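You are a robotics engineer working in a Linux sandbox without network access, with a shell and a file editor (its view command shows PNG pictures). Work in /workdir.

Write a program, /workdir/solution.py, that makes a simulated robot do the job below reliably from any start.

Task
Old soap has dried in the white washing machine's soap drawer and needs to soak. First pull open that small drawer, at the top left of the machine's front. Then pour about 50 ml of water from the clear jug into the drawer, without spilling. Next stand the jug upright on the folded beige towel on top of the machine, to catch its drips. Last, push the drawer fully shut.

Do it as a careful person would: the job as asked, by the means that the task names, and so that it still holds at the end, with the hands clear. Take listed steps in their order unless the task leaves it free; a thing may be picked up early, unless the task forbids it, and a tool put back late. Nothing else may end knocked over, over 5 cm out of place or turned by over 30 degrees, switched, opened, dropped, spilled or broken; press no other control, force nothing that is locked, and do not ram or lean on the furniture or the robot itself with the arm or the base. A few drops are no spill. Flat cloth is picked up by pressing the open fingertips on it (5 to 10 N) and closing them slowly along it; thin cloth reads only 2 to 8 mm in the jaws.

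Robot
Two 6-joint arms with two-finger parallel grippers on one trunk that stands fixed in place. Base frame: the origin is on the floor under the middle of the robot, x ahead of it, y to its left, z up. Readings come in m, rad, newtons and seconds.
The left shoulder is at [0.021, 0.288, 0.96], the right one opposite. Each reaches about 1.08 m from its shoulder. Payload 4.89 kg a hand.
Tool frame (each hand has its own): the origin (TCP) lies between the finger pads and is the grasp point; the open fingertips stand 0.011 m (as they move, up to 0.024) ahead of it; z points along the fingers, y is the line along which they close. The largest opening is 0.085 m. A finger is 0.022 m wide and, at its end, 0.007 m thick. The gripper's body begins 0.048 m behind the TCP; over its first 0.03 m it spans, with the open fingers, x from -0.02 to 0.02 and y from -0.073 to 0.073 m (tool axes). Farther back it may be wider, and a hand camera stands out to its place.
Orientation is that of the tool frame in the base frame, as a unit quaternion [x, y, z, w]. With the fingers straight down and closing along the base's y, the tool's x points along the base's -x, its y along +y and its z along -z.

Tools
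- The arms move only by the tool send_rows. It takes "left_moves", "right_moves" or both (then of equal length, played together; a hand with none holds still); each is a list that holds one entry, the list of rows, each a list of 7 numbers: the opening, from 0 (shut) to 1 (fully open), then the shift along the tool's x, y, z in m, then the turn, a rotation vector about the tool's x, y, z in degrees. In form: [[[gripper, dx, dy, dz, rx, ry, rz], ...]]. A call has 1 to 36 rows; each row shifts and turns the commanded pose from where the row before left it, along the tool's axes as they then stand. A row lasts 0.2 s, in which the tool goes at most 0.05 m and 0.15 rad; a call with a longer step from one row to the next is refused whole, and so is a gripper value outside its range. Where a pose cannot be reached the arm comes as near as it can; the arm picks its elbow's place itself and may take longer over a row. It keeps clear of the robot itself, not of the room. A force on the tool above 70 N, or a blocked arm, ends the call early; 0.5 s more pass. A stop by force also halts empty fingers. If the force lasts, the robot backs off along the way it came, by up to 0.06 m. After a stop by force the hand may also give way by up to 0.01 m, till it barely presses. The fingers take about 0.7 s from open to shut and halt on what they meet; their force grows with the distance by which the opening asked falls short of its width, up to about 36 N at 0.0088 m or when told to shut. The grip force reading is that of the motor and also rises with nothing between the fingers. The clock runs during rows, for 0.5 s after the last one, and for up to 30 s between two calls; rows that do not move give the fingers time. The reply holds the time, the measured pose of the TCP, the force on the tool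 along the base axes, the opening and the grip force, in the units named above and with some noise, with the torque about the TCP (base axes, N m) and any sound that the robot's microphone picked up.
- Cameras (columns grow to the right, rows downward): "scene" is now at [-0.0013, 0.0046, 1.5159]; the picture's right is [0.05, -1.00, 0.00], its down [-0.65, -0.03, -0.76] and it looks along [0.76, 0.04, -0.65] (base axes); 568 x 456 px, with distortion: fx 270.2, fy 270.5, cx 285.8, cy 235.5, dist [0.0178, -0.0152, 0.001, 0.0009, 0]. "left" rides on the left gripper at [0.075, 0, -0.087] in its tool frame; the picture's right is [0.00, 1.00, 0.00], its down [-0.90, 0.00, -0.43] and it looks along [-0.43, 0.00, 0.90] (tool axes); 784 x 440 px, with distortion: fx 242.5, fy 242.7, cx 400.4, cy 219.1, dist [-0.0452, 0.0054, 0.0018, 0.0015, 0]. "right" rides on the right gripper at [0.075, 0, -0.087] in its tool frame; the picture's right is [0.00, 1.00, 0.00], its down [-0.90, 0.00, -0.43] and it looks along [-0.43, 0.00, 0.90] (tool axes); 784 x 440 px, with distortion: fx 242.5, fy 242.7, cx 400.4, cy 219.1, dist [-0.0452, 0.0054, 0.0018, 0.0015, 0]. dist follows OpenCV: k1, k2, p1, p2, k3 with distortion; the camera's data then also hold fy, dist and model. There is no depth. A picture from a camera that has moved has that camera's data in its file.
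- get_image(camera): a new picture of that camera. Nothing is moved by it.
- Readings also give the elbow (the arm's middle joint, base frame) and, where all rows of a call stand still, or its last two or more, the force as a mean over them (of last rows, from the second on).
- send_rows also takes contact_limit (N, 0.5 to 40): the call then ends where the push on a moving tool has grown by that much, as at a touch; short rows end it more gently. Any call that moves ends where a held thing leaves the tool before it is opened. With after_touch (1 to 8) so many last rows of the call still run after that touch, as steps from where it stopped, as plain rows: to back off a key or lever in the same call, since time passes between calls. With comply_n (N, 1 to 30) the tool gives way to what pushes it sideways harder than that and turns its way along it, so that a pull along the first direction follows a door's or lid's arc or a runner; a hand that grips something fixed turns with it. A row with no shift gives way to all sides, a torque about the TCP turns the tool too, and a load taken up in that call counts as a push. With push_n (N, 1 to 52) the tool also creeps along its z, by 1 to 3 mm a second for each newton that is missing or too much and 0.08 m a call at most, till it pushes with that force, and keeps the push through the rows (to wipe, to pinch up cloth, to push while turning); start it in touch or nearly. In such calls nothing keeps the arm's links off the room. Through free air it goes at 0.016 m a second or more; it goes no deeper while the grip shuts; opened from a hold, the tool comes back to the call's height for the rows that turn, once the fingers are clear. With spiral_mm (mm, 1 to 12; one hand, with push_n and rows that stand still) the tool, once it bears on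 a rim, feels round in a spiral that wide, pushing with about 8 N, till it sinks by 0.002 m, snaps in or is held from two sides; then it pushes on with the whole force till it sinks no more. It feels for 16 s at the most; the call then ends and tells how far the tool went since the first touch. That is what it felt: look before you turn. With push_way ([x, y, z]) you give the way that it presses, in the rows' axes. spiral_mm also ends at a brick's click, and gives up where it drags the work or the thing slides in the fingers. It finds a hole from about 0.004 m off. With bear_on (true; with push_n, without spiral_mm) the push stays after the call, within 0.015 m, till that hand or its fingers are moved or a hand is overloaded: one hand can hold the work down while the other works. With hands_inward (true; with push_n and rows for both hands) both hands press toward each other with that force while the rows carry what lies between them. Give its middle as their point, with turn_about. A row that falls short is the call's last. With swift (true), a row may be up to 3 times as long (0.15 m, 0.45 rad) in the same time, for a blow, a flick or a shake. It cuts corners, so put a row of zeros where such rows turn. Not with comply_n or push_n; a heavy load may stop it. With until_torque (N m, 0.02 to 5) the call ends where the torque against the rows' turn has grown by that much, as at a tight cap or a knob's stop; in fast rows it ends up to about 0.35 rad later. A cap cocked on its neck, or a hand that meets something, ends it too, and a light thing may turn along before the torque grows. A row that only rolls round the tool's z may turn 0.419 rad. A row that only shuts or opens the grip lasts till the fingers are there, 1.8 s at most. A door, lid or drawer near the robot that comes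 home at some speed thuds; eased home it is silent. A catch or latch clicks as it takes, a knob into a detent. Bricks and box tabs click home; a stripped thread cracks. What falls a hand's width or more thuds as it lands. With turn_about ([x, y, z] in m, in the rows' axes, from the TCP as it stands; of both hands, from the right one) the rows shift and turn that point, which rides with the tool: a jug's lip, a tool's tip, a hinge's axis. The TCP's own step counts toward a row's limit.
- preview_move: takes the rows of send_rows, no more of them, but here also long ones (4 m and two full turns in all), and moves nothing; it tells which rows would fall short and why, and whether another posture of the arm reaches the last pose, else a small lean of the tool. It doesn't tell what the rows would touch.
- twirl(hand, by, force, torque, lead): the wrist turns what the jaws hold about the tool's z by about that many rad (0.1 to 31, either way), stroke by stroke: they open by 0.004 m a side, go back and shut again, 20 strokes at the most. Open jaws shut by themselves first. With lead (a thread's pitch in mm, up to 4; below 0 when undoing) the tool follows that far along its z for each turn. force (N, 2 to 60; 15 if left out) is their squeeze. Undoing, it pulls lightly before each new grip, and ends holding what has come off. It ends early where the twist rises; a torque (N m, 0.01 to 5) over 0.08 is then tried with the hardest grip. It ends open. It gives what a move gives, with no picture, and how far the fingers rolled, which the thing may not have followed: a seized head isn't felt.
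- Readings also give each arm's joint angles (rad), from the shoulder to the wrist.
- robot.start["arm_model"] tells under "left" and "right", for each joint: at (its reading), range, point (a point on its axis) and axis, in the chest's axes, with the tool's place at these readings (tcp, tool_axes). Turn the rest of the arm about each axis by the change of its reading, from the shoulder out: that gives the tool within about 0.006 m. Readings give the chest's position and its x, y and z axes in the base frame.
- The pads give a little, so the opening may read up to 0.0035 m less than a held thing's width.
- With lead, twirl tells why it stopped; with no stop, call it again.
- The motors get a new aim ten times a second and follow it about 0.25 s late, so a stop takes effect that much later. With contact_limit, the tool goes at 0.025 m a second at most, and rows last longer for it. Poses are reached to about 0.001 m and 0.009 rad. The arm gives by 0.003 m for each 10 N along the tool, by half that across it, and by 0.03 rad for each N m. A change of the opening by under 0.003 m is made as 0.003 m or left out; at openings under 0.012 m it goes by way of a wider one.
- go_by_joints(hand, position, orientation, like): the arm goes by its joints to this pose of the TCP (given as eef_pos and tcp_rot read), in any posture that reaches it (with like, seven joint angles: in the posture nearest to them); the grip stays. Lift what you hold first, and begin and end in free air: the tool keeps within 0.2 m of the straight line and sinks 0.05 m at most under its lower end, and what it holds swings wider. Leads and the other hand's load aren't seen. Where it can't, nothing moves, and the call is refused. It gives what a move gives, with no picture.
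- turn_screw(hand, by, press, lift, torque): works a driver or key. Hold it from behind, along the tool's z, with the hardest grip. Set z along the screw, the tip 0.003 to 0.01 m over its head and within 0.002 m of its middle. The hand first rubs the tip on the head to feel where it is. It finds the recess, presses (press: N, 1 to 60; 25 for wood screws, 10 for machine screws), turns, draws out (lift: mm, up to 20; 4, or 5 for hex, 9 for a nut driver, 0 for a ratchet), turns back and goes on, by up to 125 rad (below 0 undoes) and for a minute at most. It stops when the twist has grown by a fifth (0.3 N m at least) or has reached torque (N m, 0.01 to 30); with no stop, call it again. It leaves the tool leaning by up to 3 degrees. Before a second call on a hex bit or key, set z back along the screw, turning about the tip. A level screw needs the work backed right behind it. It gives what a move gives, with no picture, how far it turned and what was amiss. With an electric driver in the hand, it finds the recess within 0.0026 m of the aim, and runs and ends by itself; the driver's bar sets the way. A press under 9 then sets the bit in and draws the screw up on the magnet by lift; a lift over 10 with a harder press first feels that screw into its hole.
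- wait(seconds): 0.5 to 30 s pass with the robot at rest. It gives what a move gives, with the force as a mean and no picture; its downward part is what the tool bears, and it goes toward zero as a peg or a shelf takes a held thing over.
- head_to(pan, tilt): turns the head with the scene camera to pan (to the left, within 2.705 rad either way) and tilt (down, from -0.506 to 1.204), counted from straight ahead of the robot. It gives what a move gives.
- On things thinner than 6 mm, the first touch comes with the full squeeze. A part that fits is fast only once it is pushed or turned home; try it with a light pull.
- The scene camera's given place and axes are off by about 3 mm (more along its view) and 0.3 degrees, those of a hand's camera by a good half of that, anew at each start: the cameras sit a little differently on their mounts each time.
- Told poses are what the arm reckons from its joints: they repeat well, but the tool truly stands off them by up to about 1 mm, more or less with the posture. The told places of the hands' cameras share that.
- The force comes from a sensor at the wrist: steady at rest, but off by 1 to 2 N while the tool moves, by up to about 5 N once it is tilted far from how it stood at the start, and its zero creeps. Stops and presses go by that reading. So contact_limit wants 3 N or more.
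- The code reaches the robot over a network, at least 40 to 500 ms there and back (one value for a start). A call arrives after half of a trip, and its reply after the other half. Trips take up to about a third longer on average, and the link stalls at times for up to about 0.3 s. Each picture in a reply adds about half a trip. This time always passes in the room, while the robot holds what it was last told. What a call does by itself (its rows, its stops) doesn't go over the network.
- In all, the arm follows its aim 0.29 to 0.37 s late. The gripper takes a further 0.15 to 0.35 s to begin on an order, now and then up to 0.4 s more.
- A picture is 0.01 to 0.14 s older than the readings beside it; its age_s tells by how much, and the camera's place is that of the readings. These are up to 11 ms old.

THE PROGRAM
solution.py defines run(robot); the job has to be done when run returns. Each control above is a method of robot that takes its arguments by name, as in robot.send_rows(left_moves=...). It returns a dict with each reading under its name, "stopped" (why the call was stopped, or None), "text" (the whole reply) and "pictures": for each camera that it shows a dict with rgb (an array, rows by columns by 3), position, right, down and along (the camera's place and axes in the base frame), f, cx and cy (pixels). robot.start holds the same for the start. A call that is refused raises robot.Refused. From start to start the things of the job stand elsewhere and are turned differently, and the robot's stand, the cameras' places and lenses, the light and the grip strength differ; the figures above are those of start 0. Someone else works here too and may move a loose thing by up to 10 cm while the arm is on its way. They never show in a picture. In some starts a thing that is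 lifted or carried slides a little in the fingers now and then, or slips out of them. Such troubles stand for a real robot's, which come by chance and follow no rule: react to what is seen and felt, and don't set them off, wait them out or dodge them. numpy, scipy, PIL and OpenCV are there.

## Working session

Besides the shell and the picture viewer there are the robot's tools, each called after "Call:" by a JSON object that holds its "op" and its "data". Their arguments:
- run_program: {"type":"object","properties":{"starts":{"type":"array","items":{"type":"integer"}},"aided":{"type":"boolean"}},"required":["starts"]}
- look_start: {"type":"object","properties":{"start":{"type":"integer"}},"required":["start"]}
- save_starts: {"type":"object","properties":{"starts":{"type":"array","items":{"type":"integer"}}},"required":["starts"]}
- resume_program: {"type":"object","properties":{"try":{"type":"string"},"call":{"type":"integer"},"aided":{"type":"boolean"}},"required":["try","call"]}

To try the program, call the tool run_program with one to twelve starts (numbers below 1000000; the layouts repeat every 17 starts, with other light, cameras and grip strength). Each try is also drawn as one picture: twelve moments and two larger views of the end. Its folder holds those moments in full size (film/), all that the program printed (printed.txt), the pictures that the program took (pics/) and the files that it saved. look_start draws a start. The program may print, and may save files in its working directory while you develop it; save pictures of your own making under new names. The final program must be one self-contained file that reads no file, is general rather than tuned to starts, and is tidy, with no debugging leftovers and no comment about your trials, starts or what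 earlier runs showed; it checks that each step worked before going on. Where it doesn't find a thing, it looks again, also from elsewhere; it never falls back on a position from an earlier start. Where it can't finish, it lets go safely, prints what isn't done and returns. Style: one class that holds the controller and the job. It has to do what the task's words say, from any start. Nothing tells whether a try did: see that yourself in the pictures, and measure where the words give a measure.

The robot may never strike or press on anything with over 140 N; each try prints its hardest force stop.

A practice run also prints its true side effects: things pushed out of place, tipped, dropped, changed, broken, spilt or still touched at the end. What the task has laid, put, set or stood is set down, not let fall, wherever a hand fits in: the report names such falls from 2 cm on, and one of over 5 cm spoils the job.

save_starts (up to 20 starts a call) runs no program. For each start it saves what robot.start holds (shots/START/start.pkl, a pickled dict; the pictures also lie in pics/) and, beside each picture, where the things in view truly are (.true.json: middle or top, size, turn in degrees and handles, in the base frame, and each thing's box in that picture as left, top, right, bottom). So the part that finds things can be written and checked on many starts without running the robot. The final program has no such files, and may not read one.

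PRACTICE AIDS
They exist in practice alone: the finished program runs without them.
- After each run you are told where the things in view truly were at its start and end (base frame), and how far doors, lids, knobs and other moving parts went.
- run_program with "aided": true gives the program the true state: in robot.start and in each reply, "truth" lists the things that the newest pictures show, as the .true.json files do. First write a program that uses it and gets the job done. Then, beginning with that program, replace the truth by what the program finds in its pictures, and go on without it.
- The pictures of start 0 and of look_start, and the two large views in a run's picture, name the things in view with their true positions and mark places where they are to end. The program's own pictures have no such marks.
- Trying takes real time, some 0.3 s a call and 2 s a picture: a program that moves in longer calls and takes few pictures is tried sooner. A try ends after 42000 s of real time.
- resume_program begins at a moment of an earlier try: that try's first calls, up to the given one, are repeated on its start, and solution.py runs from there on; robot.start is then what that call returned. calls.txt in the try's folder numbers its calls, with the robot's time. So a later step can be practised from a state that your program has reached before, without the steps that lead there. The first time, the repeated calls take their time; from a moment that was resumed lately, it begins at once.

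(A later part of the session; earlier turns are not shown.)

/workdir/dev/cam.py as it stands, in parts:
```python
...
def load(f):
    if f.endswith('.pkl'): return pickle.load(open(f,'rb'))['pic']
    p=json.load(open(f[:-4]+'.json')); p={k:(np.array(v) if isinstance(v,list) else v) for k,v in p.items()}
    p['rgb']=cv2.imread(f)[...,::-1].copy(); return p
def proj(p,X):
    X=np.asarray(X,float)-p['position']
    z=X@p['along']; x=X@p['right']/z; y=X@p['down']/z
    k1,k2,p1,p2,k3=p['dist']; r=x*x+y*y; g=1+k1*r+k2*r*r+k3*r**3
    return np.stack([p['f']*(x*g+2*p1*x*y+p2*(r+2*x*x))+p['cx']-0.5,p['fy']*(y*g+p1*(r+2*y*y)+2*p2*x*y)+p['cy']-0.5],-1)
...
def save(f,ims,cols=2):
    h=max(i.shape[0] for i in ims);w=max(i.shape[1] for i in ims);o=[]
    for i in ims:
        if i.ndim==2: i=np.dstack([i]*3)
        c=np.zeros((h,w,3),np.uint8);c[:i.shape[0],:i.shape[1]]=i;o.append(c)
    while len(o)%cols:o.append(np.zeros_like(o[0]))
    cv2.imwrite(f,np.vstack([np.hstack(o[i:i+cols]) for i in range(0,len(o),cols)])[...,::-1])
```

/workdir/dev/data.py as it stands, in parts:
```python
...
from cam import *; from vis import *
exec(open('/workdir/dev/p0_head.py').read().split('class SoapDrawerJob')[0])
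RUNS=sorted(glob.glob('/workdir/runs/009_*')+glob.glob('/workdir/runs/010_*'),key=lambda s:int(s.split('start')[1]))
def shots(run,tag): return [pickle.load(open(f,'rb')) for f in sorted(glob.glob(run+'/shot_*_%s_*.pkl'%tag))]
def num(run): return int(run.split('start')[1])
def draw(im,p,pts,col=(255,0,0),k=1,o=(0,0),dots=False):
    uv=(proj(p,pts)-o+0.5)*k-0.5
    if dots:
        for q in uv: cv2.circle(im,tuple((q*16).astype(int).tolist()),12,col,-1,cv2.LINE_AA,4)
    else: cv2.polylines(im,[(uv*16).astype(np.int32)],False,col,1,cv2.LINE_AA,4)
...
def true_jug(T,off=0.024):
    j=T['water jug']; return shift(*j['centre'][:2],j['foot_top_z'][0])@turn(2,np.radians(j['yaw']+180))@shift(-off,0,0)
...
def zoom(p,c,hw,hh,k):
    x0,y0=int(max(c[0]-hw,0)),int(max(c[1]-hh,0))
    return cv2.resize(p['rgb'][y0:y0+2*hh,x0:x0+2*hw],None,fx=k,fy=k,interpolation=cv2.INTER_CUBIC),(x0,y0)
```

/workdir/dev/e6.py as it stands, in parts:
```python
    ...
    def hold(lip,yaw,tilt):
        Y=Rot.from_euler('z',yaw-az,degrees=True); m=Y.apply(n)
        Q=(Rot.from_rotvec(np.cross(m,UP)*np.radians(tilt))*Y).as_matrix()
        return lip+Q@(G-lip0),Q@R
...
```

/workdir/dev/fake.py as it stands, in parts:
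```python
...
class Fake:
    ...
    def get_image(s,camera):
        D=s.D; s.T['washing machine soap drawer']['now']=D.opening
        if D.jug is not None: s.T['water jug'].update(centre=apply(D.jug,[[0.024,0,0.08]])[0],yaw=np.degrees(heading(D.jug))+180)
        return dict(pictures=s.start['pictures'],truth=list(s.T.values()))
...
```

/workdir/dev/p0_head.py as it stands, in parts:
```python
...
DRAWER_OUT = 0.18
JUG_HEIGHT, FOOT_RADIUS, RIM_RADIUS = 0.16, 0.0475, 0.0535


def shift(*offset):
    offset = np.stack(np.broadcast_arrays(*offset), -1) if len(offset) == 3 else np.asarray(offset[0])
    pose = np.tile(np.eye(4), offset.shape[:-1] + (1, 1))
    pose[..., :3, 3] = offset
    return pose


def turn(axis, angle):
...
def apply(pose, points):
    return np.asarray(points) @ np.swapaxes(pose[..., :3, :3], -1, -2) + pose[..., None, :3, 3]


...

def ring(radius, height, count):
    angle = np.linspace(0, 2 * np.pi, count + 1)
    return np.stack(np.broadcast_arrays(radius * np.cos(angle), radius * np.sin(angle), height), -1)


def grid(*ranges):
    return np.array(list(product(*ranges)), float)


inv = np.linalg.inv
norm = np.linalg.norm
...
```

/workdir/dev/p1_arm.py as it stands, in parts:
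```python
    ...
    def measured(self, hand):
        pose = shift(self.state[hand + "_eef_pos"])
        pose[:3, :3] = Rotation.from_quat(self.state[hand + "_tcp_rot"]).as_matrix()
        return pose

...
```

View /tmp/a.png

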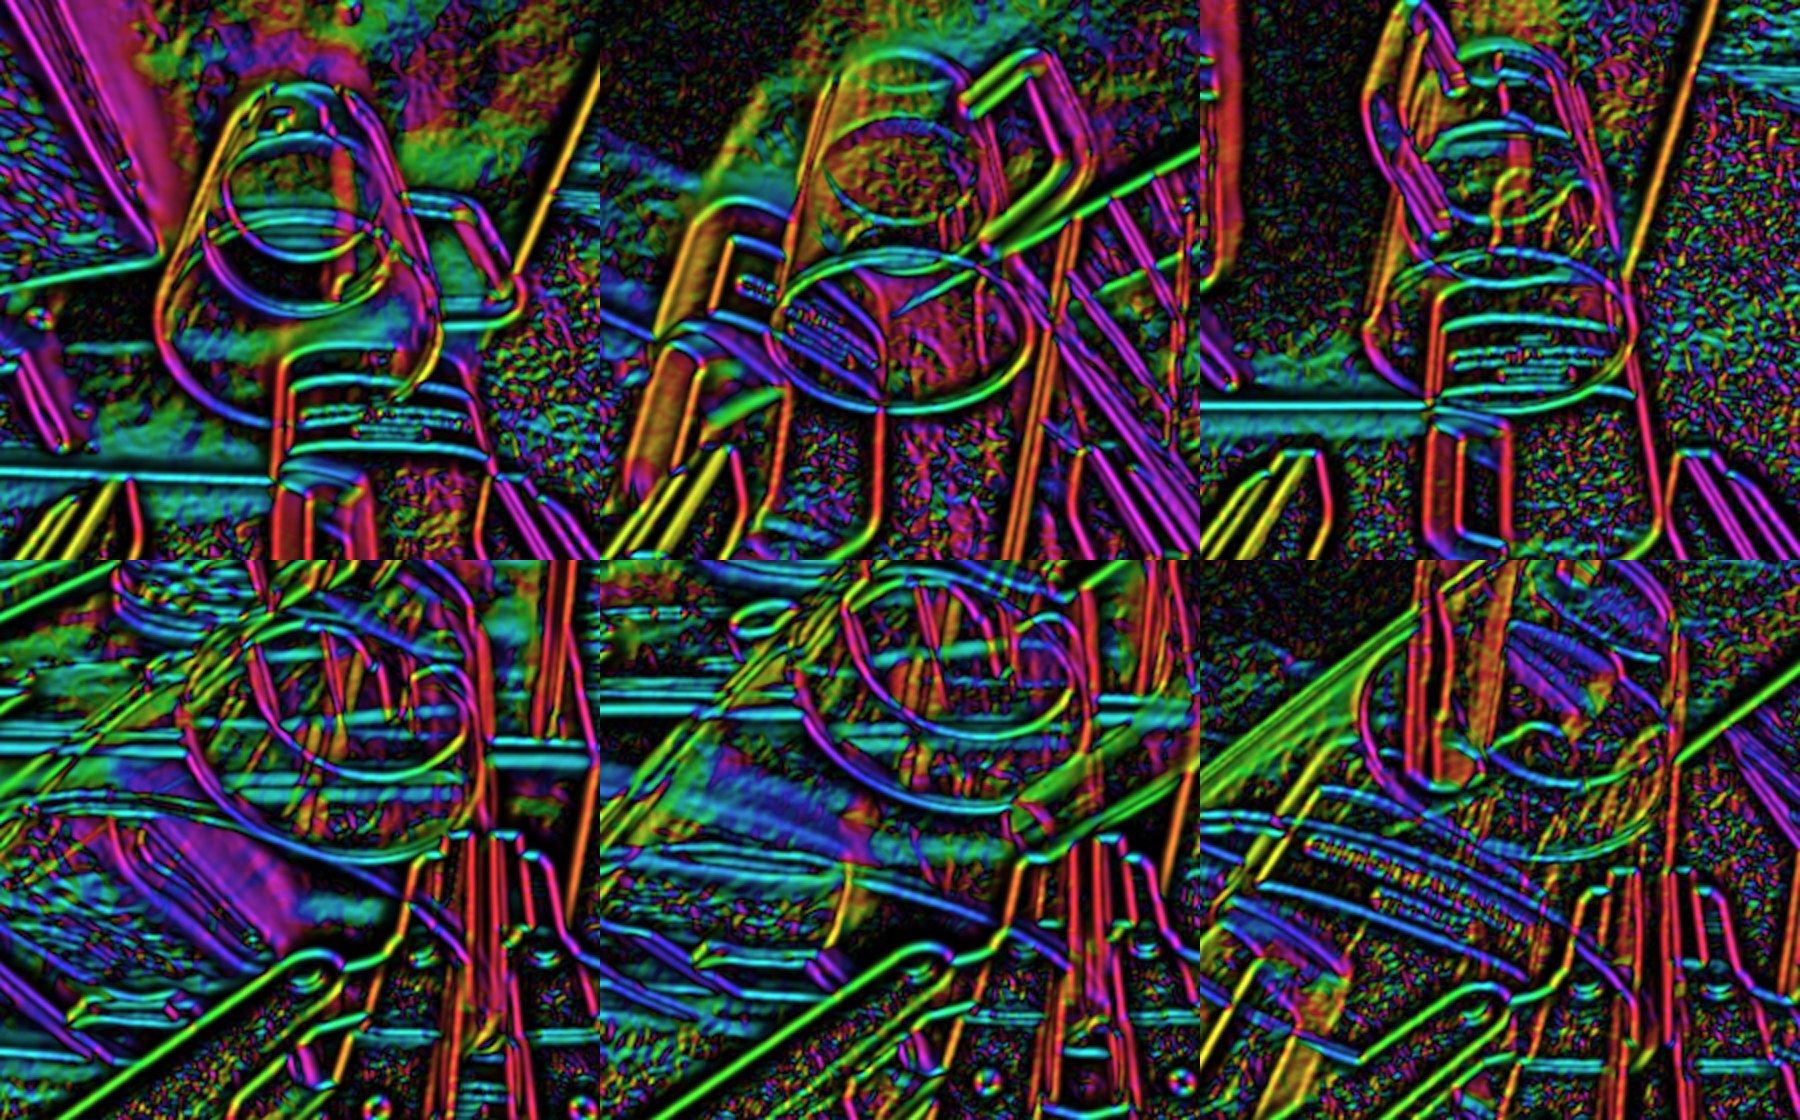

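```bash
cd /workdir/dev; cat > p3_see.py <<'E'

    # ---- Reading pictures ----

    def look(self, camera):
        return self.robot.get_image(camera=camera)["pictures"][camera]

    @staticmethod
    def project(picture, points):
        """Pixels of the points, as complex numbers: column + i row."""
        local = (points - np.asarray(picture["position"])) @ np.transpose([picture[k] for k in ("right", "down", "along")])
        spot = (local[..., 0] + 1j * local[..., 1]) / np.maximum(local[..., 2], 1e-3)
        k1, k2, p1, p2, k3 = picture["dist"]
        square = np.minimum(spot.real ** 2 + spot.imag ** 2, 5)
        spot = (spot * (1 + square * (k1 + square * (k2 + square * k3)) + 2 * (p2 * spot.real + p1 * spot.imag))
                + square * (p2 + 1j * p1))
        return picture["f"] * spot.real + picture["cx"] - 0.5 + 1j * (picture["fy"] * spot.imag + picture["cy"] - 0.5)

    @staticmethod
    def sample(image, pixels):
        flat = np.pad(pixels.ravel(), (0, -pixels.size % 1024)).astype(np.complex64)
        values = cv2.remap(image, flat.view(np.float32).reshape(-1, 1024, 2), None, cv2.INTER_LINEAR)
        return values.reshape(-1, *image.shape[2:])[:pixels.size].reshape(pixels.shape + image.shape[2:])

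    @staticmethod
    def slopes(picture, blur):
        """The brightness gradient without soft shading, scaled so that faint and strong edges count alike."""
        light = np.log(picture["rgb"].astype(np.float32) @ np.float32([0.6, 0.3, 0.1]) + 12)
        light = cv2.GaussianBlur(light, (0, 0), blur) - 0.8 * cv2.GaussianBlur(light, (0, 0), 4 * blur)
        slopes = np.dstack([cv2.Sobel(light, cv2.CV_32F, 1, 0), cv2.Sobel(light, cv2.CV_32F, 0, 1)]) * blur / 8
        return slopes / np.sqrt(cv2.GaussianBlur((slopes ** 2).sum(2), (0, 0), 3 * blur) + 0.004 ** 2)[..., None]

    def grain(self, picture, blur):
        """The run of fine edges whichever side is brighter: their gradient with its angle doubled."""
        slopes = self.slopes(picture, 1.0).view(np.complex64)
        return cv2.GaussianBlur((slopes ** 2 / (np.abs(slopes) + 1e-6)).view(np.float32), (0, 0), blur)

    def traced(self, picture, field, path):
        pixels = self.project(picture, path)
        steps = np.diff(pixels)
        values = self.sample(field, pixels[..., 1:] - steps / 2).view(np.complex64)[..., 0]
        return values, steps / (np.abs(steps) + 1e-9)

    def across(self, picture, slopes, path):
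        """For each step of the path, how clearly the picture is brighter on its left."""
        values, steps = self.traced(picture, slopes, path)
        return (values.conj() * steps).imag

    def along(self, picture, grain, path):
        """For each step of the path, how clearly an edge runs along it."""
        values, steps = self.traced(picture, grain, path)
        return -(values.conj() * steps ** 2).real

    def climb(self, score, guess, spread, rounds=10, count=150):
        """The parameters near the guess with the highest score, by the cross-entropy method."""
        mean, cover = np.array(guess, float), np.diag(np.square(spread))
        for _ in range(rounds):
            tries = self.random.multivariate_normal(mean, cover, count)
            tries[0] = mean
            best = tries[np.argsort(-score(tries))[:count // 10]]
            cover = 0.2 * cover + 0.8 * (best - mean).T @ (best - mean) / len(best)
            mean = best.mean(0)
        return mean, score(mean[None])[0]

    # ---- Seeing the jug ----

    @staticmethod
    def jug_outline(picture, poses):
        """Paths of the rim's two edges, the wall's two outlines and the near side of the foot."""
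        eye = apply(inv(poses), [picture["position"]])[..., 0, :]
        facing = np.arctan2(eye[..., 1], eye[..., 0])[..., None]
        spread = np.arccos(np.minimum(radius_at(eye[..., 2]) / norm(eye[..., :2], axis=-1), 1))[..., None]
        heights = np.linspace(0.01, JUG_HEIGHT, 19)
        paths = [ring(RIM_RADIUS, JUG_HEIGHT, 44), ring(RIM_RADIUS - WALL, JUG_HEIGHT, 44),
                 polar(radius_at(heights), facing + spread, heights), polar(radius_at(heights), facing - spread, heights),
                 polar(FOOT_RADIUS, facing + spread * np.linspace(-1, 1, 15), FOOT_Z)]
        return [apply(poses, path) for path in paths]

    @staticmethod
    def water_line(poses, level):
        """Path along which water that stands this high on the jug's axis meets the wall."""
        angles, up = np.linspace(0, 2 * np.pi, 61), poses[..., 2, :3, None]
        rise = (up[..., 0, :] * np.cos(angles) + up[..., 1, :] * np.sin(angles)) / up[..., 2, :]
        heights = (np.asarray(level)[..., None] - (FOOT_RADIUS - WET) * rise) / (1 + FLARE * rise)
        return apply(poses, polar(radius_at(heights) - WET, angles, heights))

    def jug_score(self, picture, grain, poses):
        return np.concatenate([self.along(picture, grain, path) for path in self.jug_outline(picture, poses)], -1).mean(-1)
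E
python3 - <<'E'
s=open('p0_head.py').read()
s=s.replace('''def ring(radius, height, count):
    angle = np.linspace(0, 2 * np.pi, count + 1)
    return np.stack(np.broadcast_arrays(radius * np.cos(angle), radius * np.sin(angle), height), -1)
''','''def polar(radius, angle, height):
    return np.stack(np.broadcast_arrays(radius * np.cos(angle), radius * np.sin(angle), height), -1)


def ring(radius, height, count):
    return polar(radius, np.linspace(0, 2 * np.pi, count + 1), height)


def radius_at(height):
    return FOOT_RADIUS + FLARE * height
''').replace('''0.16, 0.0475, 0.0535
''','''0.16, 0.0475, 0.0535
FLARE = (RIM_RADIUS - FOOT_RADIUS) / JUG_HEIGHT
WALL, WET, FOOT_Z = 0.0025, 0.0025, 0.001
''')
open('p0_head.py','w').write(s)
E
cat > off.py <<'E'
from data import *
import time
G={}
def build(*parts):
    src=''.join(open('/workdir/dev/%s.py'%n).read() for n in ('p0_head','p1_arm','p2_plan','p3_see')+parts)
    exec(compile(src,'all','exec'),G); C=G['SoapDrawerJob']; s=C.__new__(C); s.random=np.random.default_rng(0); s.machine=s.jug=s.towel=s.bottle=None; s.opening=0; return s
E
cat > j2.py <<'E'
from off import *
s=build(); out=[]
for r in RUNS:
  for tag in('jug','near'):
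    for d in shots(r,tag):
        p=d['pic']; J=true_jug(d['truth']); t0=time.time(); q=np.zeros(3)
        for b,sp in((2.5,0.003),(1.2,0.001),(0.5,0.0005)):
            g=s.grain(p,b); q,sc=s.climb(lambda c:s.jug_score(p,g,shift(c)@J),q,[sp]*3)
        P=shift(q)@J; lv=np.arange(0.03,0.12,0.0002); sl=s.slopes(p,1.2)
        w=-s.across(p,sl,s.water_line(P,lv)).mean(1)
        print(num(r),tag,(q*1000).round(1),'%.2f'%sc,[round(s.along(p,g,x).mean(),1).item() for x in s.jug_outline(p,P)],'lv %.1f %.2f'%(lv[w.argmax()]*1000,w.max()),'%.2f'%(time.time()-t0))
        out.append((num(r),tag,p,P,lv[w.argmax()]))
pickle.dump(out,open('/tmp/fits.pkl','wb'))
E
python3 j2.py
```

```text
18 jug [-2.2 -5.1  7.3] 0.87 [0.7, 0.6, 1.4, 0.9, 1.2] lv 81.8 1.14 0.10
18 jug [-2.2 -2.8  3.2] 0.82 [0.9, 0.5, 1.4, 0.7, 0.9] lv 83.4 0.58 0.10
18 near [-1.3 -3.9  6.1] 0.74 [0.6, 0.5, 1.3, 0.8, 1.0] lv 82.0 1.17 0.10
18 near [-1.4 -3.1  5. ] 0.73 [0.6, 0.6, 0.9, 0.9, 1.0] lv 81.2 1.04 0.10
19 jug [ 0.8 -4.8  6.3] 0.88 [0.8, 0.9, 1.3, 0.8, 0.8] lv 78.2 1.11 0.10
19 jug [-2.3 -5.1  4.6] 0.79 [0.7, 0.6, 1.3, 0.9, 0.9] lv 78.0 0.26 0.10
19 near [-3.7  0.6  6.1] 0.68 [0.5, 0.6, 0.9, 1.1, 0.6] lv 78.6 1.16 0.10
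19 near [-3.8  0.3  4.5] 0.64 [0.5, 0.6, 0.8, 1.0, 0.6] lv 78.0 1.12 0.10
20 jug [-3.  -2.7  8.1] 0.84 [0.9, 0.7, 1.2, 0.7, 0.9] lv 79.0 0.75 0.10
20 jug [-5.4  1.3  7. ] 0.89 [0.9, 0.7, 1.4, 0.8, 1.1] lv 81.4 0.98 0.10
20 near [-3.7  0.1  5.8] 0.78 [0.8, 0.5, 1.4, 0.6, 0.9] lv 80.2 1.18 0.10
20 near [-3.7  0.8  4.2] 0.68 [0.5, 0.4, 1.1, 0.9, 1.0] lv 80.0 1.05 0.10
21 jug [-5.1 -5.9  8.9] 0.81 [0.9, 0.8, 1.3, 0.5, 0.3] lv 82.0 0.55 0.10
21 jug [-6.4 -0.8  6.1] 0.80 [0.9, 0.7, 1.1, 0.8, 0.5] lv 84.6 0.85 0.10
21 near [-5.6 -2.4  5.1] 0.71 [0.8, 0.4, 1.3, 0.8, 0.5] lv 83.8 0.98 0.10
21 near [-4.2 -1.1  2.9] 0.56 [0.4, 0.5, 0.8, 0.9, 0.5] lv 83.2 0.64 0.10
22 jug [-2.5 -6.1  5.7] 0.82 [0.5, 0.9, 1.2, 1.0, 0.7] lv 64.8 0.71 0.11
22 jug [-3.7 -1.9  2.9] 0.80 [0.7, 0.7, 0.6, 1.1, 1.1] lv 66.6 0.83 0.10
22 near [-2.  -4.9  4.5] 0.77 [0.5, 0.7, 1.3, 1.0, 0.6] lv 64.6 0.80 0.10
22 near [-0.1 -2.5 -1.1] 0.60 [0.5, 0.7, 0.7, 0.9, 0.4] lv 65.0 1.06 0.10
23 jug [-1.6 -2.9  2.6] 0.93 [1.2, 0.8, 1.1, 0.7, 0.9] lv 34.0 0.43 0.10
23 jug [-1.4 -0.2  1.4] 0.80 [1.0, 0.6, 1.0, 0.8, 0.8] lv 86.6 0.42 0.10
23 near [-3.8 -5.   3.8] 0.70 [0.9, 0.7, 0.8, 0.4, 0.4] lv 51.6 0.35 0.10
23 near [-3.3 -3.2  1.2] 0.67 [0.7, 0.5, 1.1, 0.7, 0.6] lv 68.8 0.41 0.10
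24 jug [-0.5 -4.8  4.5] 0.81 [0.8, 0.7, 0.9, 1.0, 1.0] lv 79.4 1.06 0.10
24 jug [-3.3 -1.5  5.8] 0.81 [0.6, 0.8, 0.7, 1.1, 1.2] lv 79.0 0.97 0.09
24 near [ 3.7 -2.1  2.7] 0.81 [0.9, 0.8, 0.9, 0.8, 0.5] lv 78.8 0.90 0.10
24 near [ 2.9 -1.5  1.2] 0.75 [1.0, 0.6, 0.9, 0.9, 0.2] lv 78.0 0.95 0.09
25 jug [-0.6 -6.6  5.1] 0.86 [0.9, 0.8, 1.2, 0.6, 1.0] lv 76.0 1.07 0.09
25 jug [-5.8 -2.3  4.3] 0.83 [0.8, 0.8, 1.4, 0.5, 0.6] lv 78.0 0.88 0.10
25 near [ 0.5 -4.2  4.2] 0.76 [0.7, 0.7, 1.1, 0.8, 0.8] lv 76.8 1.19 0.09
25 near [ 0.2 -3.2  2.1] 0.75 [0.8, 0.6, 0.7, 0.9, 1.0] lv 76.0 1.18 0.09
26 jug [-6.2 -8.4  6.7] 0.81 [1.0, 0.8, 0.8, 0.6, 0.4] lv 79.6 0.59 0.09
26 jug [-10.4  -0.8   6.2] 0.73 [1.1, 0.6, 0.5, 0.7, 0.4] lv 88.0 0.37 0.10
26 near [-8.9 -5.1  7.5] 0.79 [0.7, 0.7, 1.2, 0.9, 0.5] lv 79.2 0.52 0.09
26 near [-7.  -2.8  4.8] 0.62 [0.5, 0.5, 1.1, 0.9, 0.3] lv 119.4 0.26 0.09
27 jug [-2.2 -4.3  3.7] 0.75 [0.9, 0.7, 0.8, 0.5, 0.8] lv 78.2 0.50 0.10
27 jug [-4.4 -3.3  5.9] 0.81 [0.7, 0.8, 1.2, 1.3, 0.2] lv 97.4 0.31 0.10
27 near [-6.1 -2.6  5.1] 0.70 [0.6, 0.6, 1.2, 1.1, 0.1] lv 87.0 0.50 0.10
27 near [-3.4 -1.3  0.5] 0.63 [0.4, 0.6, 1.0, 1.1, 0.0] lv 108.8 0.43 0.09
28 jug [-4.3 -7.3  3.7] 0.84 [1.1, 0.7, 1.0, 0.5, 0.7] lv 73.4 0.30 0.10
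28 jug [-4.5 -0.6  1.8] 0.76 [0.7, 0.7, 1.2, 0.8, 0.6] lv 52.6 0.27 0.10
28 near [-7.9 -5.8  4.4] 0.75 [0.9, 0.7, 1.0, 0.8, 0.3] lv 73.4 0.53 0.09
28 near [-5.7 -3.6  0.3] 0.62 [0.5, 0.5, 1.2, 1.0, 0.2] lv 119.8 0.26 0.10
29 jug [-2.2 -3.2 -1.1] 0.82 [0.9, 0.8, 0.8, 1.0, 0.5] lv 83.4 0.90 0.10
29 jug [ 0.9 -1.8  0.2] 0.77 [0.8, 0.6, 0.8, 0.9, 1.2] lv 86.0 0.38 0.10
29 jug [ 0.  -4.1  0.3] 0.57 [0.9, 0.7, 0.6, 0.0, 0.0] lv 84.0 0.75 0.10
29 jug [-0.1 -1.3 -0.6] 0.42 [0.8, 0.6, 0.0, 0.0, 0.0] lv 84.0 0.65 0.10
29 near [-2.8 -0.2  1.7] 0.62 [0.7, 0.4, 0.8, 0.8, 0.5] lv 95.6 0.42 0.10
29 near [-2.2 -0.1 -0.3] 0.60 [0.6, 0.4, 0.9, 0.9, 0.7] lv 39.2 0.46 0.09
29 near [-3.  -7.5  3.6] 0.77 [0.6, 0.8, 1.1, 0.9, 0.5] lv 83.6 1.05 0.10
29 near [-2.2 -4.  -1.2] 0.61 [0.5, 0.5, 0.8, 1.0, 0.3] lv 84.0 1.14 0.09
30 jug [-4.4 -6.8  5.6] 0.88 [1.1, 0.7, 1.1, 0.7, 0.6] lv 70.2 0.29 0.10
30 jug [-7.7 -1.7  5.7] 0.87 [0.9, 0.8, 1.2, 0.7, 0.9] lv 72.4 1.06 0.09
30 near [-6.4 -3.7  5.1] 0.73 [0.8, 0.5, 1.2, 0.7, 0.5] lv 71.6 0.93 0.10
30 near [-5.5 -2.5  2.9] 0.65 [0.6, 0.6, 0.8, 0.8, 0.6] lv 71.6 0.51 0.09
31 jug [-3.8 -5.3  6.3] 0.83 [0.9, 0.6, 1.2, 0.7, 1.0] lv 87.2 1.06 0.10
31 jug [-4.8 -0.3  5.6] 0.85 [0.7, 0.8, 1.2, 1.1, 0.8] lv 87.4 0.89 0.09
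31 near [-5.   2.1  4.5] 0.78 [0.7, 0.7, 1.0, 1.0, 0.7] lv 87.2 0.95 0.10
31 near [-3.   0.3  2.4] 0.64 [0.2, 0.8, 1.0, 1.0, 0.6] lv 86.6 0.62 0.09
32 jug [-1.4 -4.1  3.9] 0.92 [0.8, 0.8, 1.3, 1.0, 0.9] lv 69.4 0.99 0.10
32 jug [-4.1  1.7  5.8] 0.84 [0.6, 0.7, 1.2, 1.4, 1.0] lv 70.0 0.93 0.09
32 near [-2.6  3.3  4.6] 0.65 [0.3, 0.5, 0.8, 1.3, 1.1] lv 69.2 1.02 0.10
32 near [-1.9  2.   2.2] 0.70 [0.6, 0.6, 0.9, 0.9, 1.1] lv 68.4 1.01 0.09
```

```bash
cd /workdir/dev; cat > j3.py <<'E'
from off import *
s=build(); out=pickle.load(open('/tmp/fits.pkl','rb')); ims=[]
for i in (1,3,20,23,33,42):
    n,tag,p,P,lv=out[i]; k=3 if tag=='jug' else 2
    im,o=zoom(p,proj(p,apply(P,[[0,0,0.115]]))[0],310//k,300//k,k)
    for x in s.jug_outline(p,P): draw(im,p,x,k=k,o=o,dots=True)
    draw(im,p,s.water_line(P,lv),(0,0,255),k=k,o=o,dots=True); ims.append(im)
save('/tmp/a.png',ims,3)
E
python3 j3.py
```

```text
(no output)
```

View /tmp/a.png

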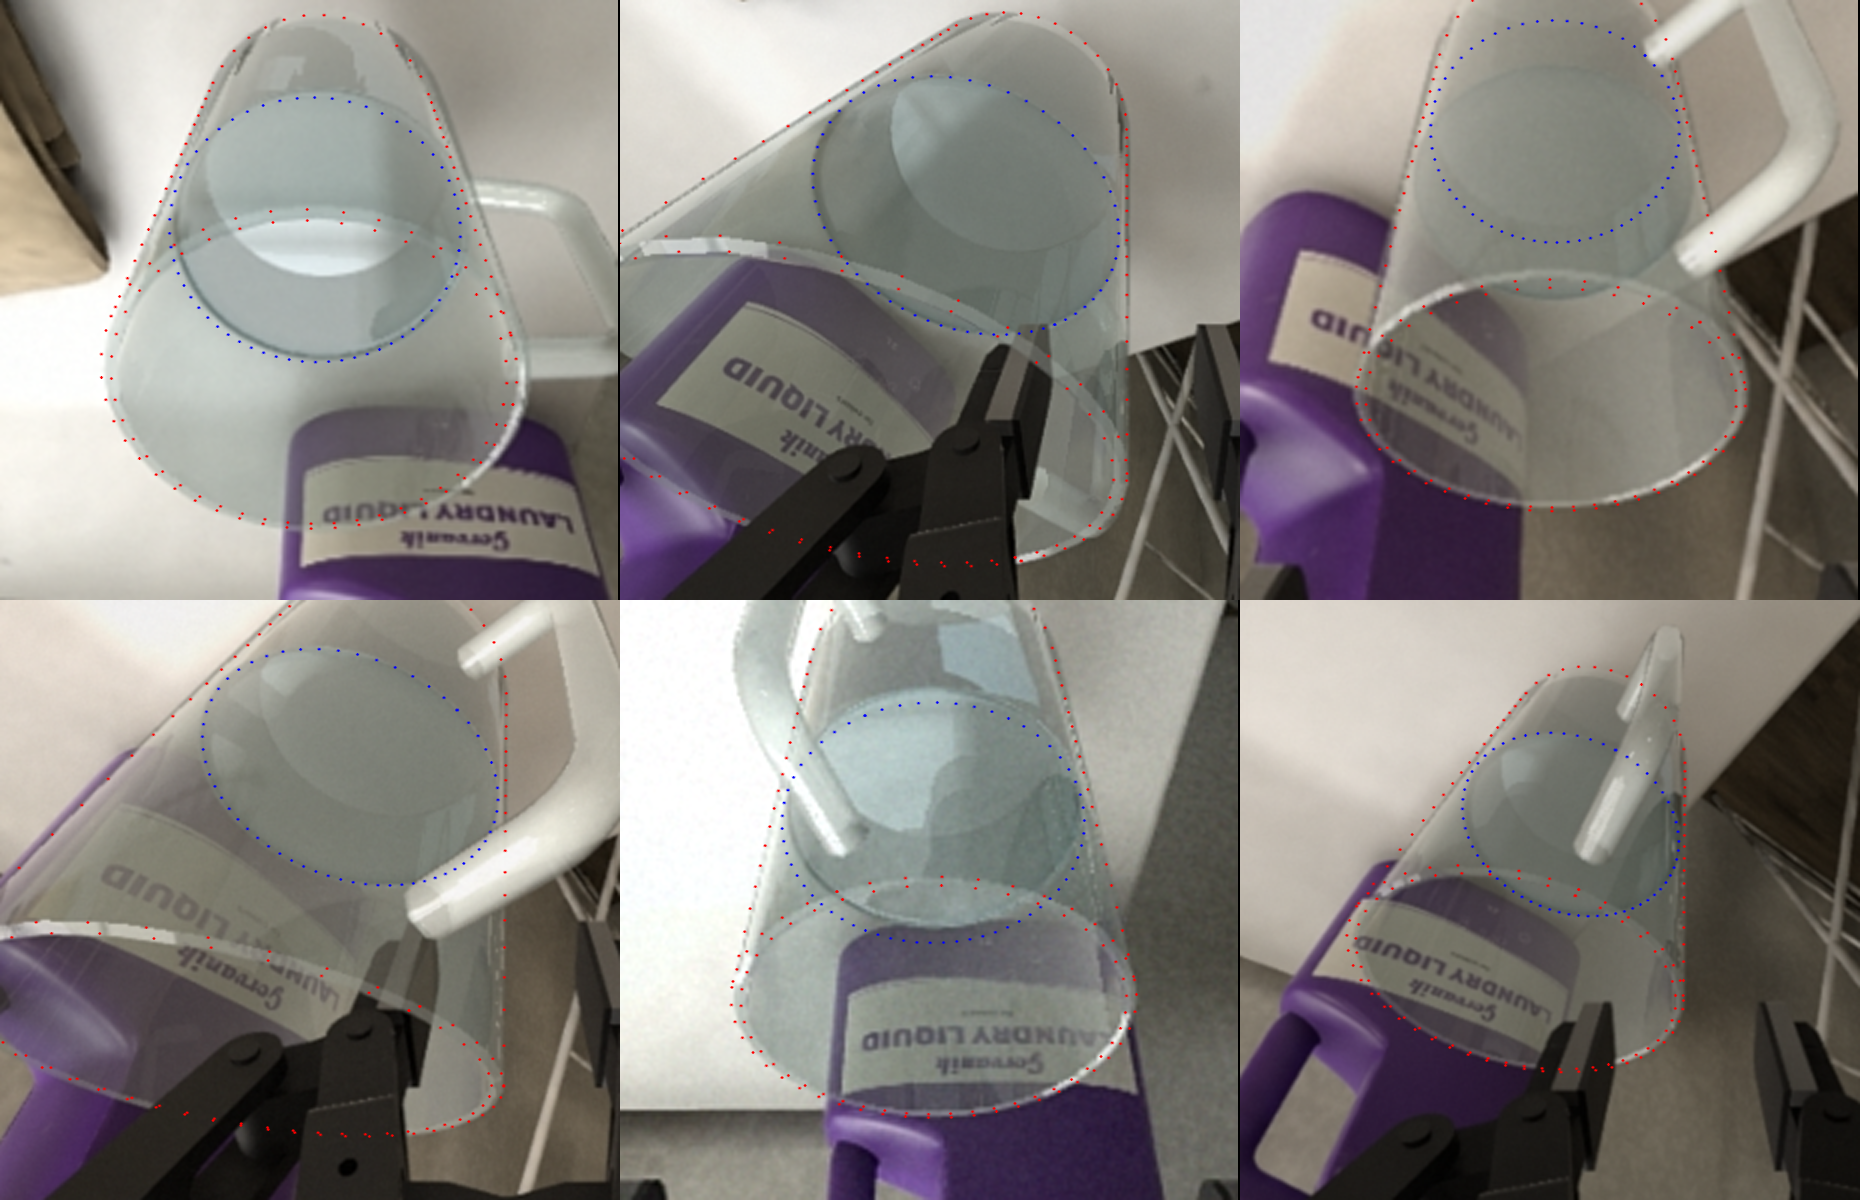

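```bash
cd /workdir/dev; cat > j4.py <<'E'
from off import *
s=build(); D=[]
for r in RUNS:
  if num(r)==29: continue
  for i,d in enumerate(shots(r,'jug')+shots(r,'near')):
    p=d['pic']; D.append((i,p,true_jug(d['truth']),[s.grain(p,b) for b in(2,0.5)]))
def trial(rf,rr,wall,fz):
    G.update(FOOT_RADIUS=rf,RIM_RADIUS=rr,FLARE=(rr-rf)/.16,WALL=wall,FOOT_Z=fz); R=[]
    for i,p,J,gs in D:
        q=np.zeros(3)
        for g,sp in zip(gs,(.003,.0007)): q,sc=s.climb(lambda c:s.jug_score(p,g,shift(c)@J),q,[sp]*3,7,100)
        v=J[:3,3]+0.1*Z-p['position']; R.append((i,sc,1000*q@v/norm(v),1000*q[2]))
    R=np.array(R); print(rf,rr,wall,fz,'%.3f'%R[:,1].mean(),' '.join('[%.2f %.1f %.1f]'%tuple(R[R[:,0]==i,1:].mean(0)) for i in range(4)),flush=True)
for a in eval(sys.argv[1]): trial(*a)
E
(python3 j4.py "[(.0475,.0535,.0025,.001),(.0485,.0535,.0025,.001),(.0495,.0535,.0025,.001),(.0505,.0535,.0025,.001),(.0515,.0535,.0025,.001)]" & python3 j4.py "[(.0485,.0543,.003,.001),(.0495,.0543,.003,.001),(.0505,.0543,.003,.001),(.0495,.0535,.0018,.001),(.0495,.0535,.0032,.001)]"; wait) | sort
```

```text
0.0475 0.0535 0.0025 0.001 0.765 [0.85 -7.6 5.3] [0.82 -6.8 4.9] [0.74 -7.1 4.8] [0.66 -4.6 2.4]
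0.0485 0.0535 0.0025 0.001 0.790 [0.85 -6.6 4.5] [0.84 -6.6 4.6] [0.77 -6.7 4.6] [0.70 -4.4 2.3]
0.0485 0.0543 0.003 0.001 0.779 [0.85 -4.7 3.1] [0.82 -4.1 2.9] [0.75 -5.3 3.6] [0.69 -3.4 2.0]
0.0495 0.0535 0.0018 0.001 0.773 [0.85 -6.2 4.6] [0.84 -5.1 3.6] [0.75 -5.5 3.8] [0.65 -3.4 1.9]
0.0495 0.0535 0.0025 0.001 0.780 [0.83 -6.1 4.2] [0.83 -5.7 4.0] [0.76 -5.8 4.0] [0.70 -4.3 2.3]
0.0495 0.0535 0.0032 0.001 0.770 [0.81 -6.5 4.5] [0.81 -5.4 4.0] [0.75 -6.4 4.3] [0.71 -4.7 2.5]
0.0495 0.0543 0.003 0.001 0.809 [0.85 -4.2 2.7] [0.85 -3.6 2.5] [0.79 -4.2 2.9] [0.75 -3.3 1.9]
0.0505 0.0535 0.0025 0.001 0.735 [0.79 -4.7 3.5] [0.80 -5.0 3.5] [0.71 -5.0 3.4] [0.63 -3.4 2.2]
0.0505 0.0543 0.003 0.001 0.781 [0.82 -3.6 2.3] [0.82 -2.4 1.8] [0.76 -3.7 2.5] [0.72 -2.8 1.8]
0.0515 0.0535 0.0025 0.001 0.696 [0.76 -4.0 3.0] [0.78 -2.7 2.2] [0.67 -2.8 2.6] [0.58 -2.4 2.0]
```

```bash
cd /workdir/dev; sed -i 's/def trial(rf,rr,wall,fz):/def trial(rf,rr,wall,fz,H=.16):/; s/FLARE=(rr-rf)\/.16,/FLARE=(rr-rf)\/H,JUG_HEIGHT=H,/; s/print(rf,rr,wall,fz,/print(rf,rr,wall,fz,H,/' j4.py
(python3 j4.py "[(.05,.055,.003,.001),(.0508,.0556,.003,.001),(.05,.055,.003,-.001),(.05,.055,.003,.003),(.05,.055,.003,.005),(.05,.0545,.003,.003)]" & python3 j4.py "[(.05,.055,.003,.001,.162),(.05,.055,.003,.003,.162),(.0495,.0543,.003,.003,.162),(.0495,.0543,.003,.001,.162),(.0495,.0543,.003,.003),(.0495,.0543,.003,.005)]"; wait) | sort
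```

```text
0.0495 0.0543 0.003 0.001 0.162 0.799 [0.84 -2.5 0.7] [0.84 -2.1 0.6] [0.78 -2.5 0.8] [0.74 -1.8 -0.1]
0.0495 0.0543 0.003 0.003 0.16 0.820 [0.86 -4.4 2.9] [0.86 -4.6 3.1] [0.79 -4.3 2.9] [0.77 -3.3 1.9]
0.0495 0.0543 0.003 0.003 0.162 0.812 [0.85 -2.6 0.8] [0.85 -2.3 0.7] [0.79 -2.6 0.8] [0.76 -1.9 -0.1]
0.0495 0.0543 0.003 0.005 0.16 0.821 [0.87 -4.7 3.1] [0.86 -4.7 3.0] [0.79 -4.4 3.0] [0.76 -3.4 2.0]
0.05 0.0545 0.003 0.003 0.16 0.822 [0.86 -3.5 2.2] [0.86 -3.1 2.0] [0.80 -3.5 2.4] [0.78 -2.8 1.7]
0.05 0.055 0.003 -0.001 0.16 0.807 [0.85 -1.9 1.0] [0.85 -1.4 1.0] [0.78 -2.2 1.5] [0.74 -1.9 1.4]
0.05 0.055 0.003 0.001 0.16 0.815 [0.86 -1.9 1.1] [0.86 -2.2 1.4] [0.79 -2.3 1.6] [0.75 -2.0 1.4]
0.05 0.055 0.003 0.001 0.162 0.810 [0.85 -0.2 -1.0] [0.85 -0.1 -0.8] [0.79 -0.6 -0.4] [0.75 -0.5 -0.6]
0.05 0.055 0.003 0.003 0.16 0.813 [0.87 -2.3 1.3] [0.85 -2.1 1.3] [0.79 -2.4 1.7] [0.74 -1.9 1.4]
0.05 0.055 0.003 0.003 0.162 0.813 [0.86 -0.4 -0.8] [0.84 0.3 -1.2] [0.79 -0.7 -0.4] [0.76 -0.6 -0.6]
0.05 0.055 0.003 0.005 0.16 0.807 [0.87 -2.5 1.4] [0.85 -2.3 1.3] [0.78 -2.5 1.7] [0.73 -2.0 1.4]
0.0508 0.0556 0.003 0.001 0.16 0.818 [0.87 0.1 -0.4] [0.85 0.8 -0.8] [0.79 -0.4 0.3] [0.76 -0.7 0.9]
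```

```bash
cd /workdir/dev; sed -i 's/0.16, 0.0475, 0.0535/0.16, 0.0503, 0.0552/; s/WALL, WET, FOOT_Z = .*/WALL, WET, FOOT_Z = 0.003, 0.003, 0.002/' p0_head.py; cat > j5.py <<'E'
from off import *
s=build(); out=[]
def fit_held(p,tool,hold):
    a=np.arctan2(hold[1,3],hold[0,3]); piv=turn(2,a)@shift(0.053,0,hold[2,3]); B=tool@inv(hold)@piv; Pi=inv(piv)
    pose=lambda c: B@turn(0,c[...,3])@turn(1,c[...,4])@shift(c[...,0],c[...,1],c[...,2])@Pi
    C=grid([0],[-0.004,0,0.004],np.arange(-0.027,0.0091,0.003),np.radians(np.arange(-16,17,2)),[0])
    sc=s.jug_score(p,s.grain(p,3.5),pose(C)); q=C[sc.argmax()]
    for b,k in((2.5,1),(1.2,.4),(0.5,.15)):
        g=s.grain(p,b); q,sc=s.climb(lambda c:s.jug_score(p,g,pose(c)),q,k*np.array([.002,.003,.003,.025,.015]))
    return pose(q),q,sc
if __name__=='__main__':
  for r in RUNS:
    for i,d in enumerate(shots(r,'held')):
        p=d['pic']; s.state=d['state']; t0=time.time(); P,q,sc=fit_held(p,s.measured(d['holder']),d['hold'])
        lv=np.arange(0.03,0.12,0.0001); sl=s.slopes(p,1.2); o=''
        for wet in(.002,.003,.004):
            G['WET']=wet; w=-s.across(p,sl,s.water_line(P,lv)).mean(1); o+=' %.1f %.2f |'%(lv[w.argmax()]*1000,w.max())
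        j=d['truth']['water jug']; zs=apply(P,np.vstack([ring(.0485,0,36),ring(.0535,.16,36)]))[:,2]
        print(num(r),i,(q*[1e3,1e3,1e3,57.3,57.3]).round(1),'%.2f'%sc,'tilt %.1f/%d'%(np.degrees(np.arccos(P[2,2])),j['tilt']),'dz %.1f'%(1000*((zs.min()+zs.max())/2-np.mean(j['foot_top_z']))),o)
        out.append((num(r),i,p,P,lv[w.argmax()]))
  pickle.dump(out,open('/tmp/fits.pkl','wb'))
E
python3 j5.py
```

```text
18 0 [-1.4 -1.   4.   0.1  0.9] 0.82 tilt 1.0/1 dz 4.2  76.7 0.58 | 77.9 0.44 | 60.5 0.35 |
18 1 [-1.6 -1.4  3.7  0.2  0.9] 0.61 tilt 0.9/1 dz 3.6  78.3 0.86 | 79.0 0.80 | 80.1 0.54 |
18 2 [-1.5 -1.5  4.1  0.3  0.8] 0.74 tilt 0.8/1 dz 3.5  78.5 0.90 | 79.2 1.01 | 80.8 0.50 |
19 0 [-3.4 -1.6  3.6 -0.4 -0.1] 0.73 tilt 0.2/0 dz 3.6  74.4 1.01 | 75.3 1.34 | 76.5 0.94 |
19 1 [-5.1 -7.   0.4 -3.6  1.7] 0.57 tilt 3.6/0 dz 2.4  68.2 0.55 | 69.1 0.51 | 70.1 0.43 |
19 2 [-3.2 -1.6  3.4 -0.4 -0.1] 0.65 tilt 0.5/0 dz 3.2  94.6 0.23 | 74.7 0.46 | 76.2 0.26 |
20 0 [-2.2 -3.8  1.5 -0.2  1.2] 0.71 tilt 1.1/1 dz 2.3  74.6 0.91 | 75.6 0.67 | 77.0 0.54 |
20 1 [-2.  -6.2  1.1 -5.6  0.3] 0.49 tilt 5.9/2 dz 6.5  34.1 0.41 | 32.1 0.40 | 64.1 0.33 |
20 2 [-0.9 -0.6  1.4  0.4 -2.3] 0.72 tilt 2.3/2 dz 2.5  76.4 0.52 | 76.8 0.72 | 34.6 0.47 |
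21 0 [-1.1 -0.8  1.  -1.  -1.5] 0.62 tilt 1.6/2 dz 1.9  79.4 0.64 | 80.2 0.91 | 81.3 0.66 |
21 1 [-1.4 -0.1  2.5 -9.3 -0.4] 0.52 tilt 9.3/5 dz 8.7  65.9 0.54 | 67.0 0.44 | 67.9 0.33 |
21 2 [-1.5  1.4  0.6 -4.5 -4. ] 0.62 tilt 5.9/5 dz 3.2  78.3 0.64 | 79.1 0.49 | 80.5 0.37 |
22 0 [-1.6 -4.2 -0.5 -0.1  0.2] 0.68 tilt 0.3/0 dz -1.9  60.9 0.91 | 62.1 1.22 | 63.1 1.04 |
22 1 [ -6.7 -10.9  -1.4  -6.9   0.8] 0.47 tilt 6.9/1 dz -0.7  43.9 0.42 | 44.9 0.45 | 45.5 0.45 |
22 2 [-2.1 -5.8 -1.8 -0.8  1.1] 0.60 tilt 1.4/1 dz -2.5  99.3 0.26 | 65.2 0.26 | 67.6 0.26 |
23 0 [-0.6 -2.2  0.5 -1.1  0.7] 0.77 tilt 1.0/0 dz 0.1  63.5 0.56 | 30.0 0.37 | 30.0 0.36 |
23 1 [ 0.4 -5.8 -1.5  0.3  1.4] 0.43 tilt 1.5/1 dz -0.7  64.9 0.61 | 65.8 0.60 | 66.5 0.56 |
23 2 [ 0.5 -0.7  1.  -0.3  0.6] 0.68 tilt 0.6/1 dz 0.7  65.9 0.76 | 66.2 1.12 | 32.2 0.47 |
24 0 [-2.5 -4.  -0.8 -0.2  0.7] 0.79 tilt 0.6/1 dz -0.4  74.5 0.51 | 75.0 0.78 | 76.4 0.28 |
24 1 [-2.5 -7.8 -2.5 -0.3  0.7] 0.53 tilt 1.1/1 dz -2.2  73.5 0.69 | 74.8 0.65 | 75.7 0.67 |
24 2 [-2.4 -4.  -0.1 -0.2  0.1] 0.68 tilt 0.4/1 dz -0.5  75.3 0.33 | 75.4 0.54 | 33.9 0.34 |
25 0 [-2.6 -3.1 -0.8 -0.2  0.6] 0.87 tilt 0.5/0 dz 0.6  71.7 0.54 | 73.3 0.84 | 74.0 0.31 |
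25 1 [-2.8 -6.5 -0.5 -4.2  1.4] 0.51 tilt 4.7/1 dz 2.6  64.3 0.69 | 65.0 0.60 | 41.4 0.37 |
25 2 [-2.8 -2.9 -0.6 -0.1 -0.1] 0.68 tilt 0.4/1 dz 0.1  72.6 0.51 | 73.1 0.84 | 47.2 0.36 |
26 0 [-2.3  2.   2.1 -4.2 -4.2] 0.72 tilt 6.1/6 dz 4.5  76.3 0.33 | 107.3 0.28 | 92.7 0.26 |
26 1 [-6.8 -1.4 -1.3 -3.1 -5.5] 0.62 tilt 6.3/6 dz -0.8  79.4 0.48 | 30.0 0.22 | 81.2 0.44 |
26 2 [-2.1  3.5 -0.6 -5.6 -6.5] 0.66 tilt 8.4/9 dz 4.6  78.7 0.88 | 79.3 0.88 | 81.1 0.63 |
27 0 [-0.7 -2.6 -1.2 -0.3  1.3] 0.73 tilt 1.5/1 dz 0.0  101.9 0.27 | 56.5 0.34 | 33.2 0.37 |
27 1 [ -4.6  -7.6 -32.5 -18.   -6.1] 0.49 tilt 18.8/12 dz 11.9  30.0 0.16 | 30.0 0.22 | 30.0 0.23 |
28 0 [-1.2  0.7 -0.2 -0.4  1.3] 0.67 tilt 1.2/1 dz 0.3  101.1 0.35 | 76.4 0.33 | 77.4 0.34 |
28 1 [-1.2 -3.4  0.2 -3.1  1.7] 0.42 tilt 3.9/1 dz 1.9  62.5 0.46 | 63.5 0.39 | 64.4 0.29 |
28 2 [-1.6  1.4 -0.6  0.6  1.1] 0.59 tilt 1.2/1 dz -0.2  73.4 0.38 | 71.1 0.34 | 79.0 0.34 |
29 0 [-0.7 -5.5 -2.2 -0.9  1.4] 0.70 tilt 1.8/1 dz -1.7  41.3 0.42 | 83.5 0.52 | 83.4 0.48 |
29 1 [ 0.2 -3.  -2.1 -0.1  0.9] 0.68 tilt 0.8/1 dz -1.7  80.4 0.48 | 81.7 0.72 | 40.0 0.48 |
29 2 [-0.2 -3.8 -2.5 -0.3  1. ] 0.50 tilt 0.9/1 dz -1.9  80.6 1.03 | 81.6 0.78 | 82.7 0.67 |
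29 3 [ 0.2 -3.1 -2.2 -0.2  0.9] 0.62 tilt 0.7/1 dz -1.7  81.3 0.48 | 82.0 0.36 | 86.0 0.33 |
30 0 [-1.2 -1.9  2.8  0.   0.6] 0.73 tilt 0.5/0 dz 1.6  66.9 0.32 | 68.2 0.66 | 68.8 0.60 |
30 1 [-7.1 -6.4  1.1 -3.5  0.5] 0.54 tilt 3.5/1 dz 1.0  60.2 0.30 | 61.2 0.35 | 62.1 0.43 |
30 2 [-1.6 -1.7  1.2 -2.1  0.2] 0.66 tilt 2.0/2 dz 2.5  67.7 0.81 | 68.4 1.03 | 69.7 0.71 |
31 0 [ 0.6  1.1  3.1 -0.3  0.9] 0.74 tilt 0.9/1 dz 2.0  84.5 0.58 | 84.3 0.64 | 40.5 0.43 |
31 1 [  0.1  -3.9 -11.2  -0.8   0.9] 0.56 tilt 1.2/1 dz -12.3  94.3 0.30 | 94.9 0.59 | 95.7 0.60 |
31 2 [ 0.7  1.2  2.8 -0.3  0.8] 0.79 tilt 0.8/1 dz 1.8  83.5 0.97 | 84.5 0.92 | 86.1 0.52 |
32 0 [ 1.1 -1.4  2.3  0.1  0.9] 0.76 tilt 1.0/1 dz 1.2  64.7 1.08 | 65.5 1.31 | 66.7 0.70 |
32 1 [ 1.  -6.8  4.2 -6.5  0.6] 0.48 tilt 6.0/1 dz 3.7  45.4 0.22 | 30.2 0.24 | 30.0 0.28 |
32 2 [-2.2 -2.9  2.  -1.1  0.2] 0.53 tilt 1.0/1 dz 0.2  30.0 0.41 | 30.0 0.46 | 49.5 0.37 |
```

```bash
cd /workdir/dev; cat > j3.py <<'E'
from off import *
s=build(); out={(o[0],o[1]):o for o in pickle.load(open('/tmp/fits.pkl','rb'))}; ims=[]
for i in eval(sys.argv[1]):
    n,tag,p,P,lv=out[i]; k=2.6
    im,o=zoom(p,proj(p,apply(P,[[0,0,0.125]]))[0]-[15,0],170,140,k)
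    for x in s.jug_outline(p,P): draw(im,p,x,k=k,o=o,dots=True)
    draw(im,p,s.water_line(P,lv),(0,0,255),k=k,o=o,dots=True); ims.append(im)
save('/tmp/a.png',ims,2)
E
python3 j3.py "[(20,1),(31,1),(23,1),(32,2)]"
```

```text
(no output)
```

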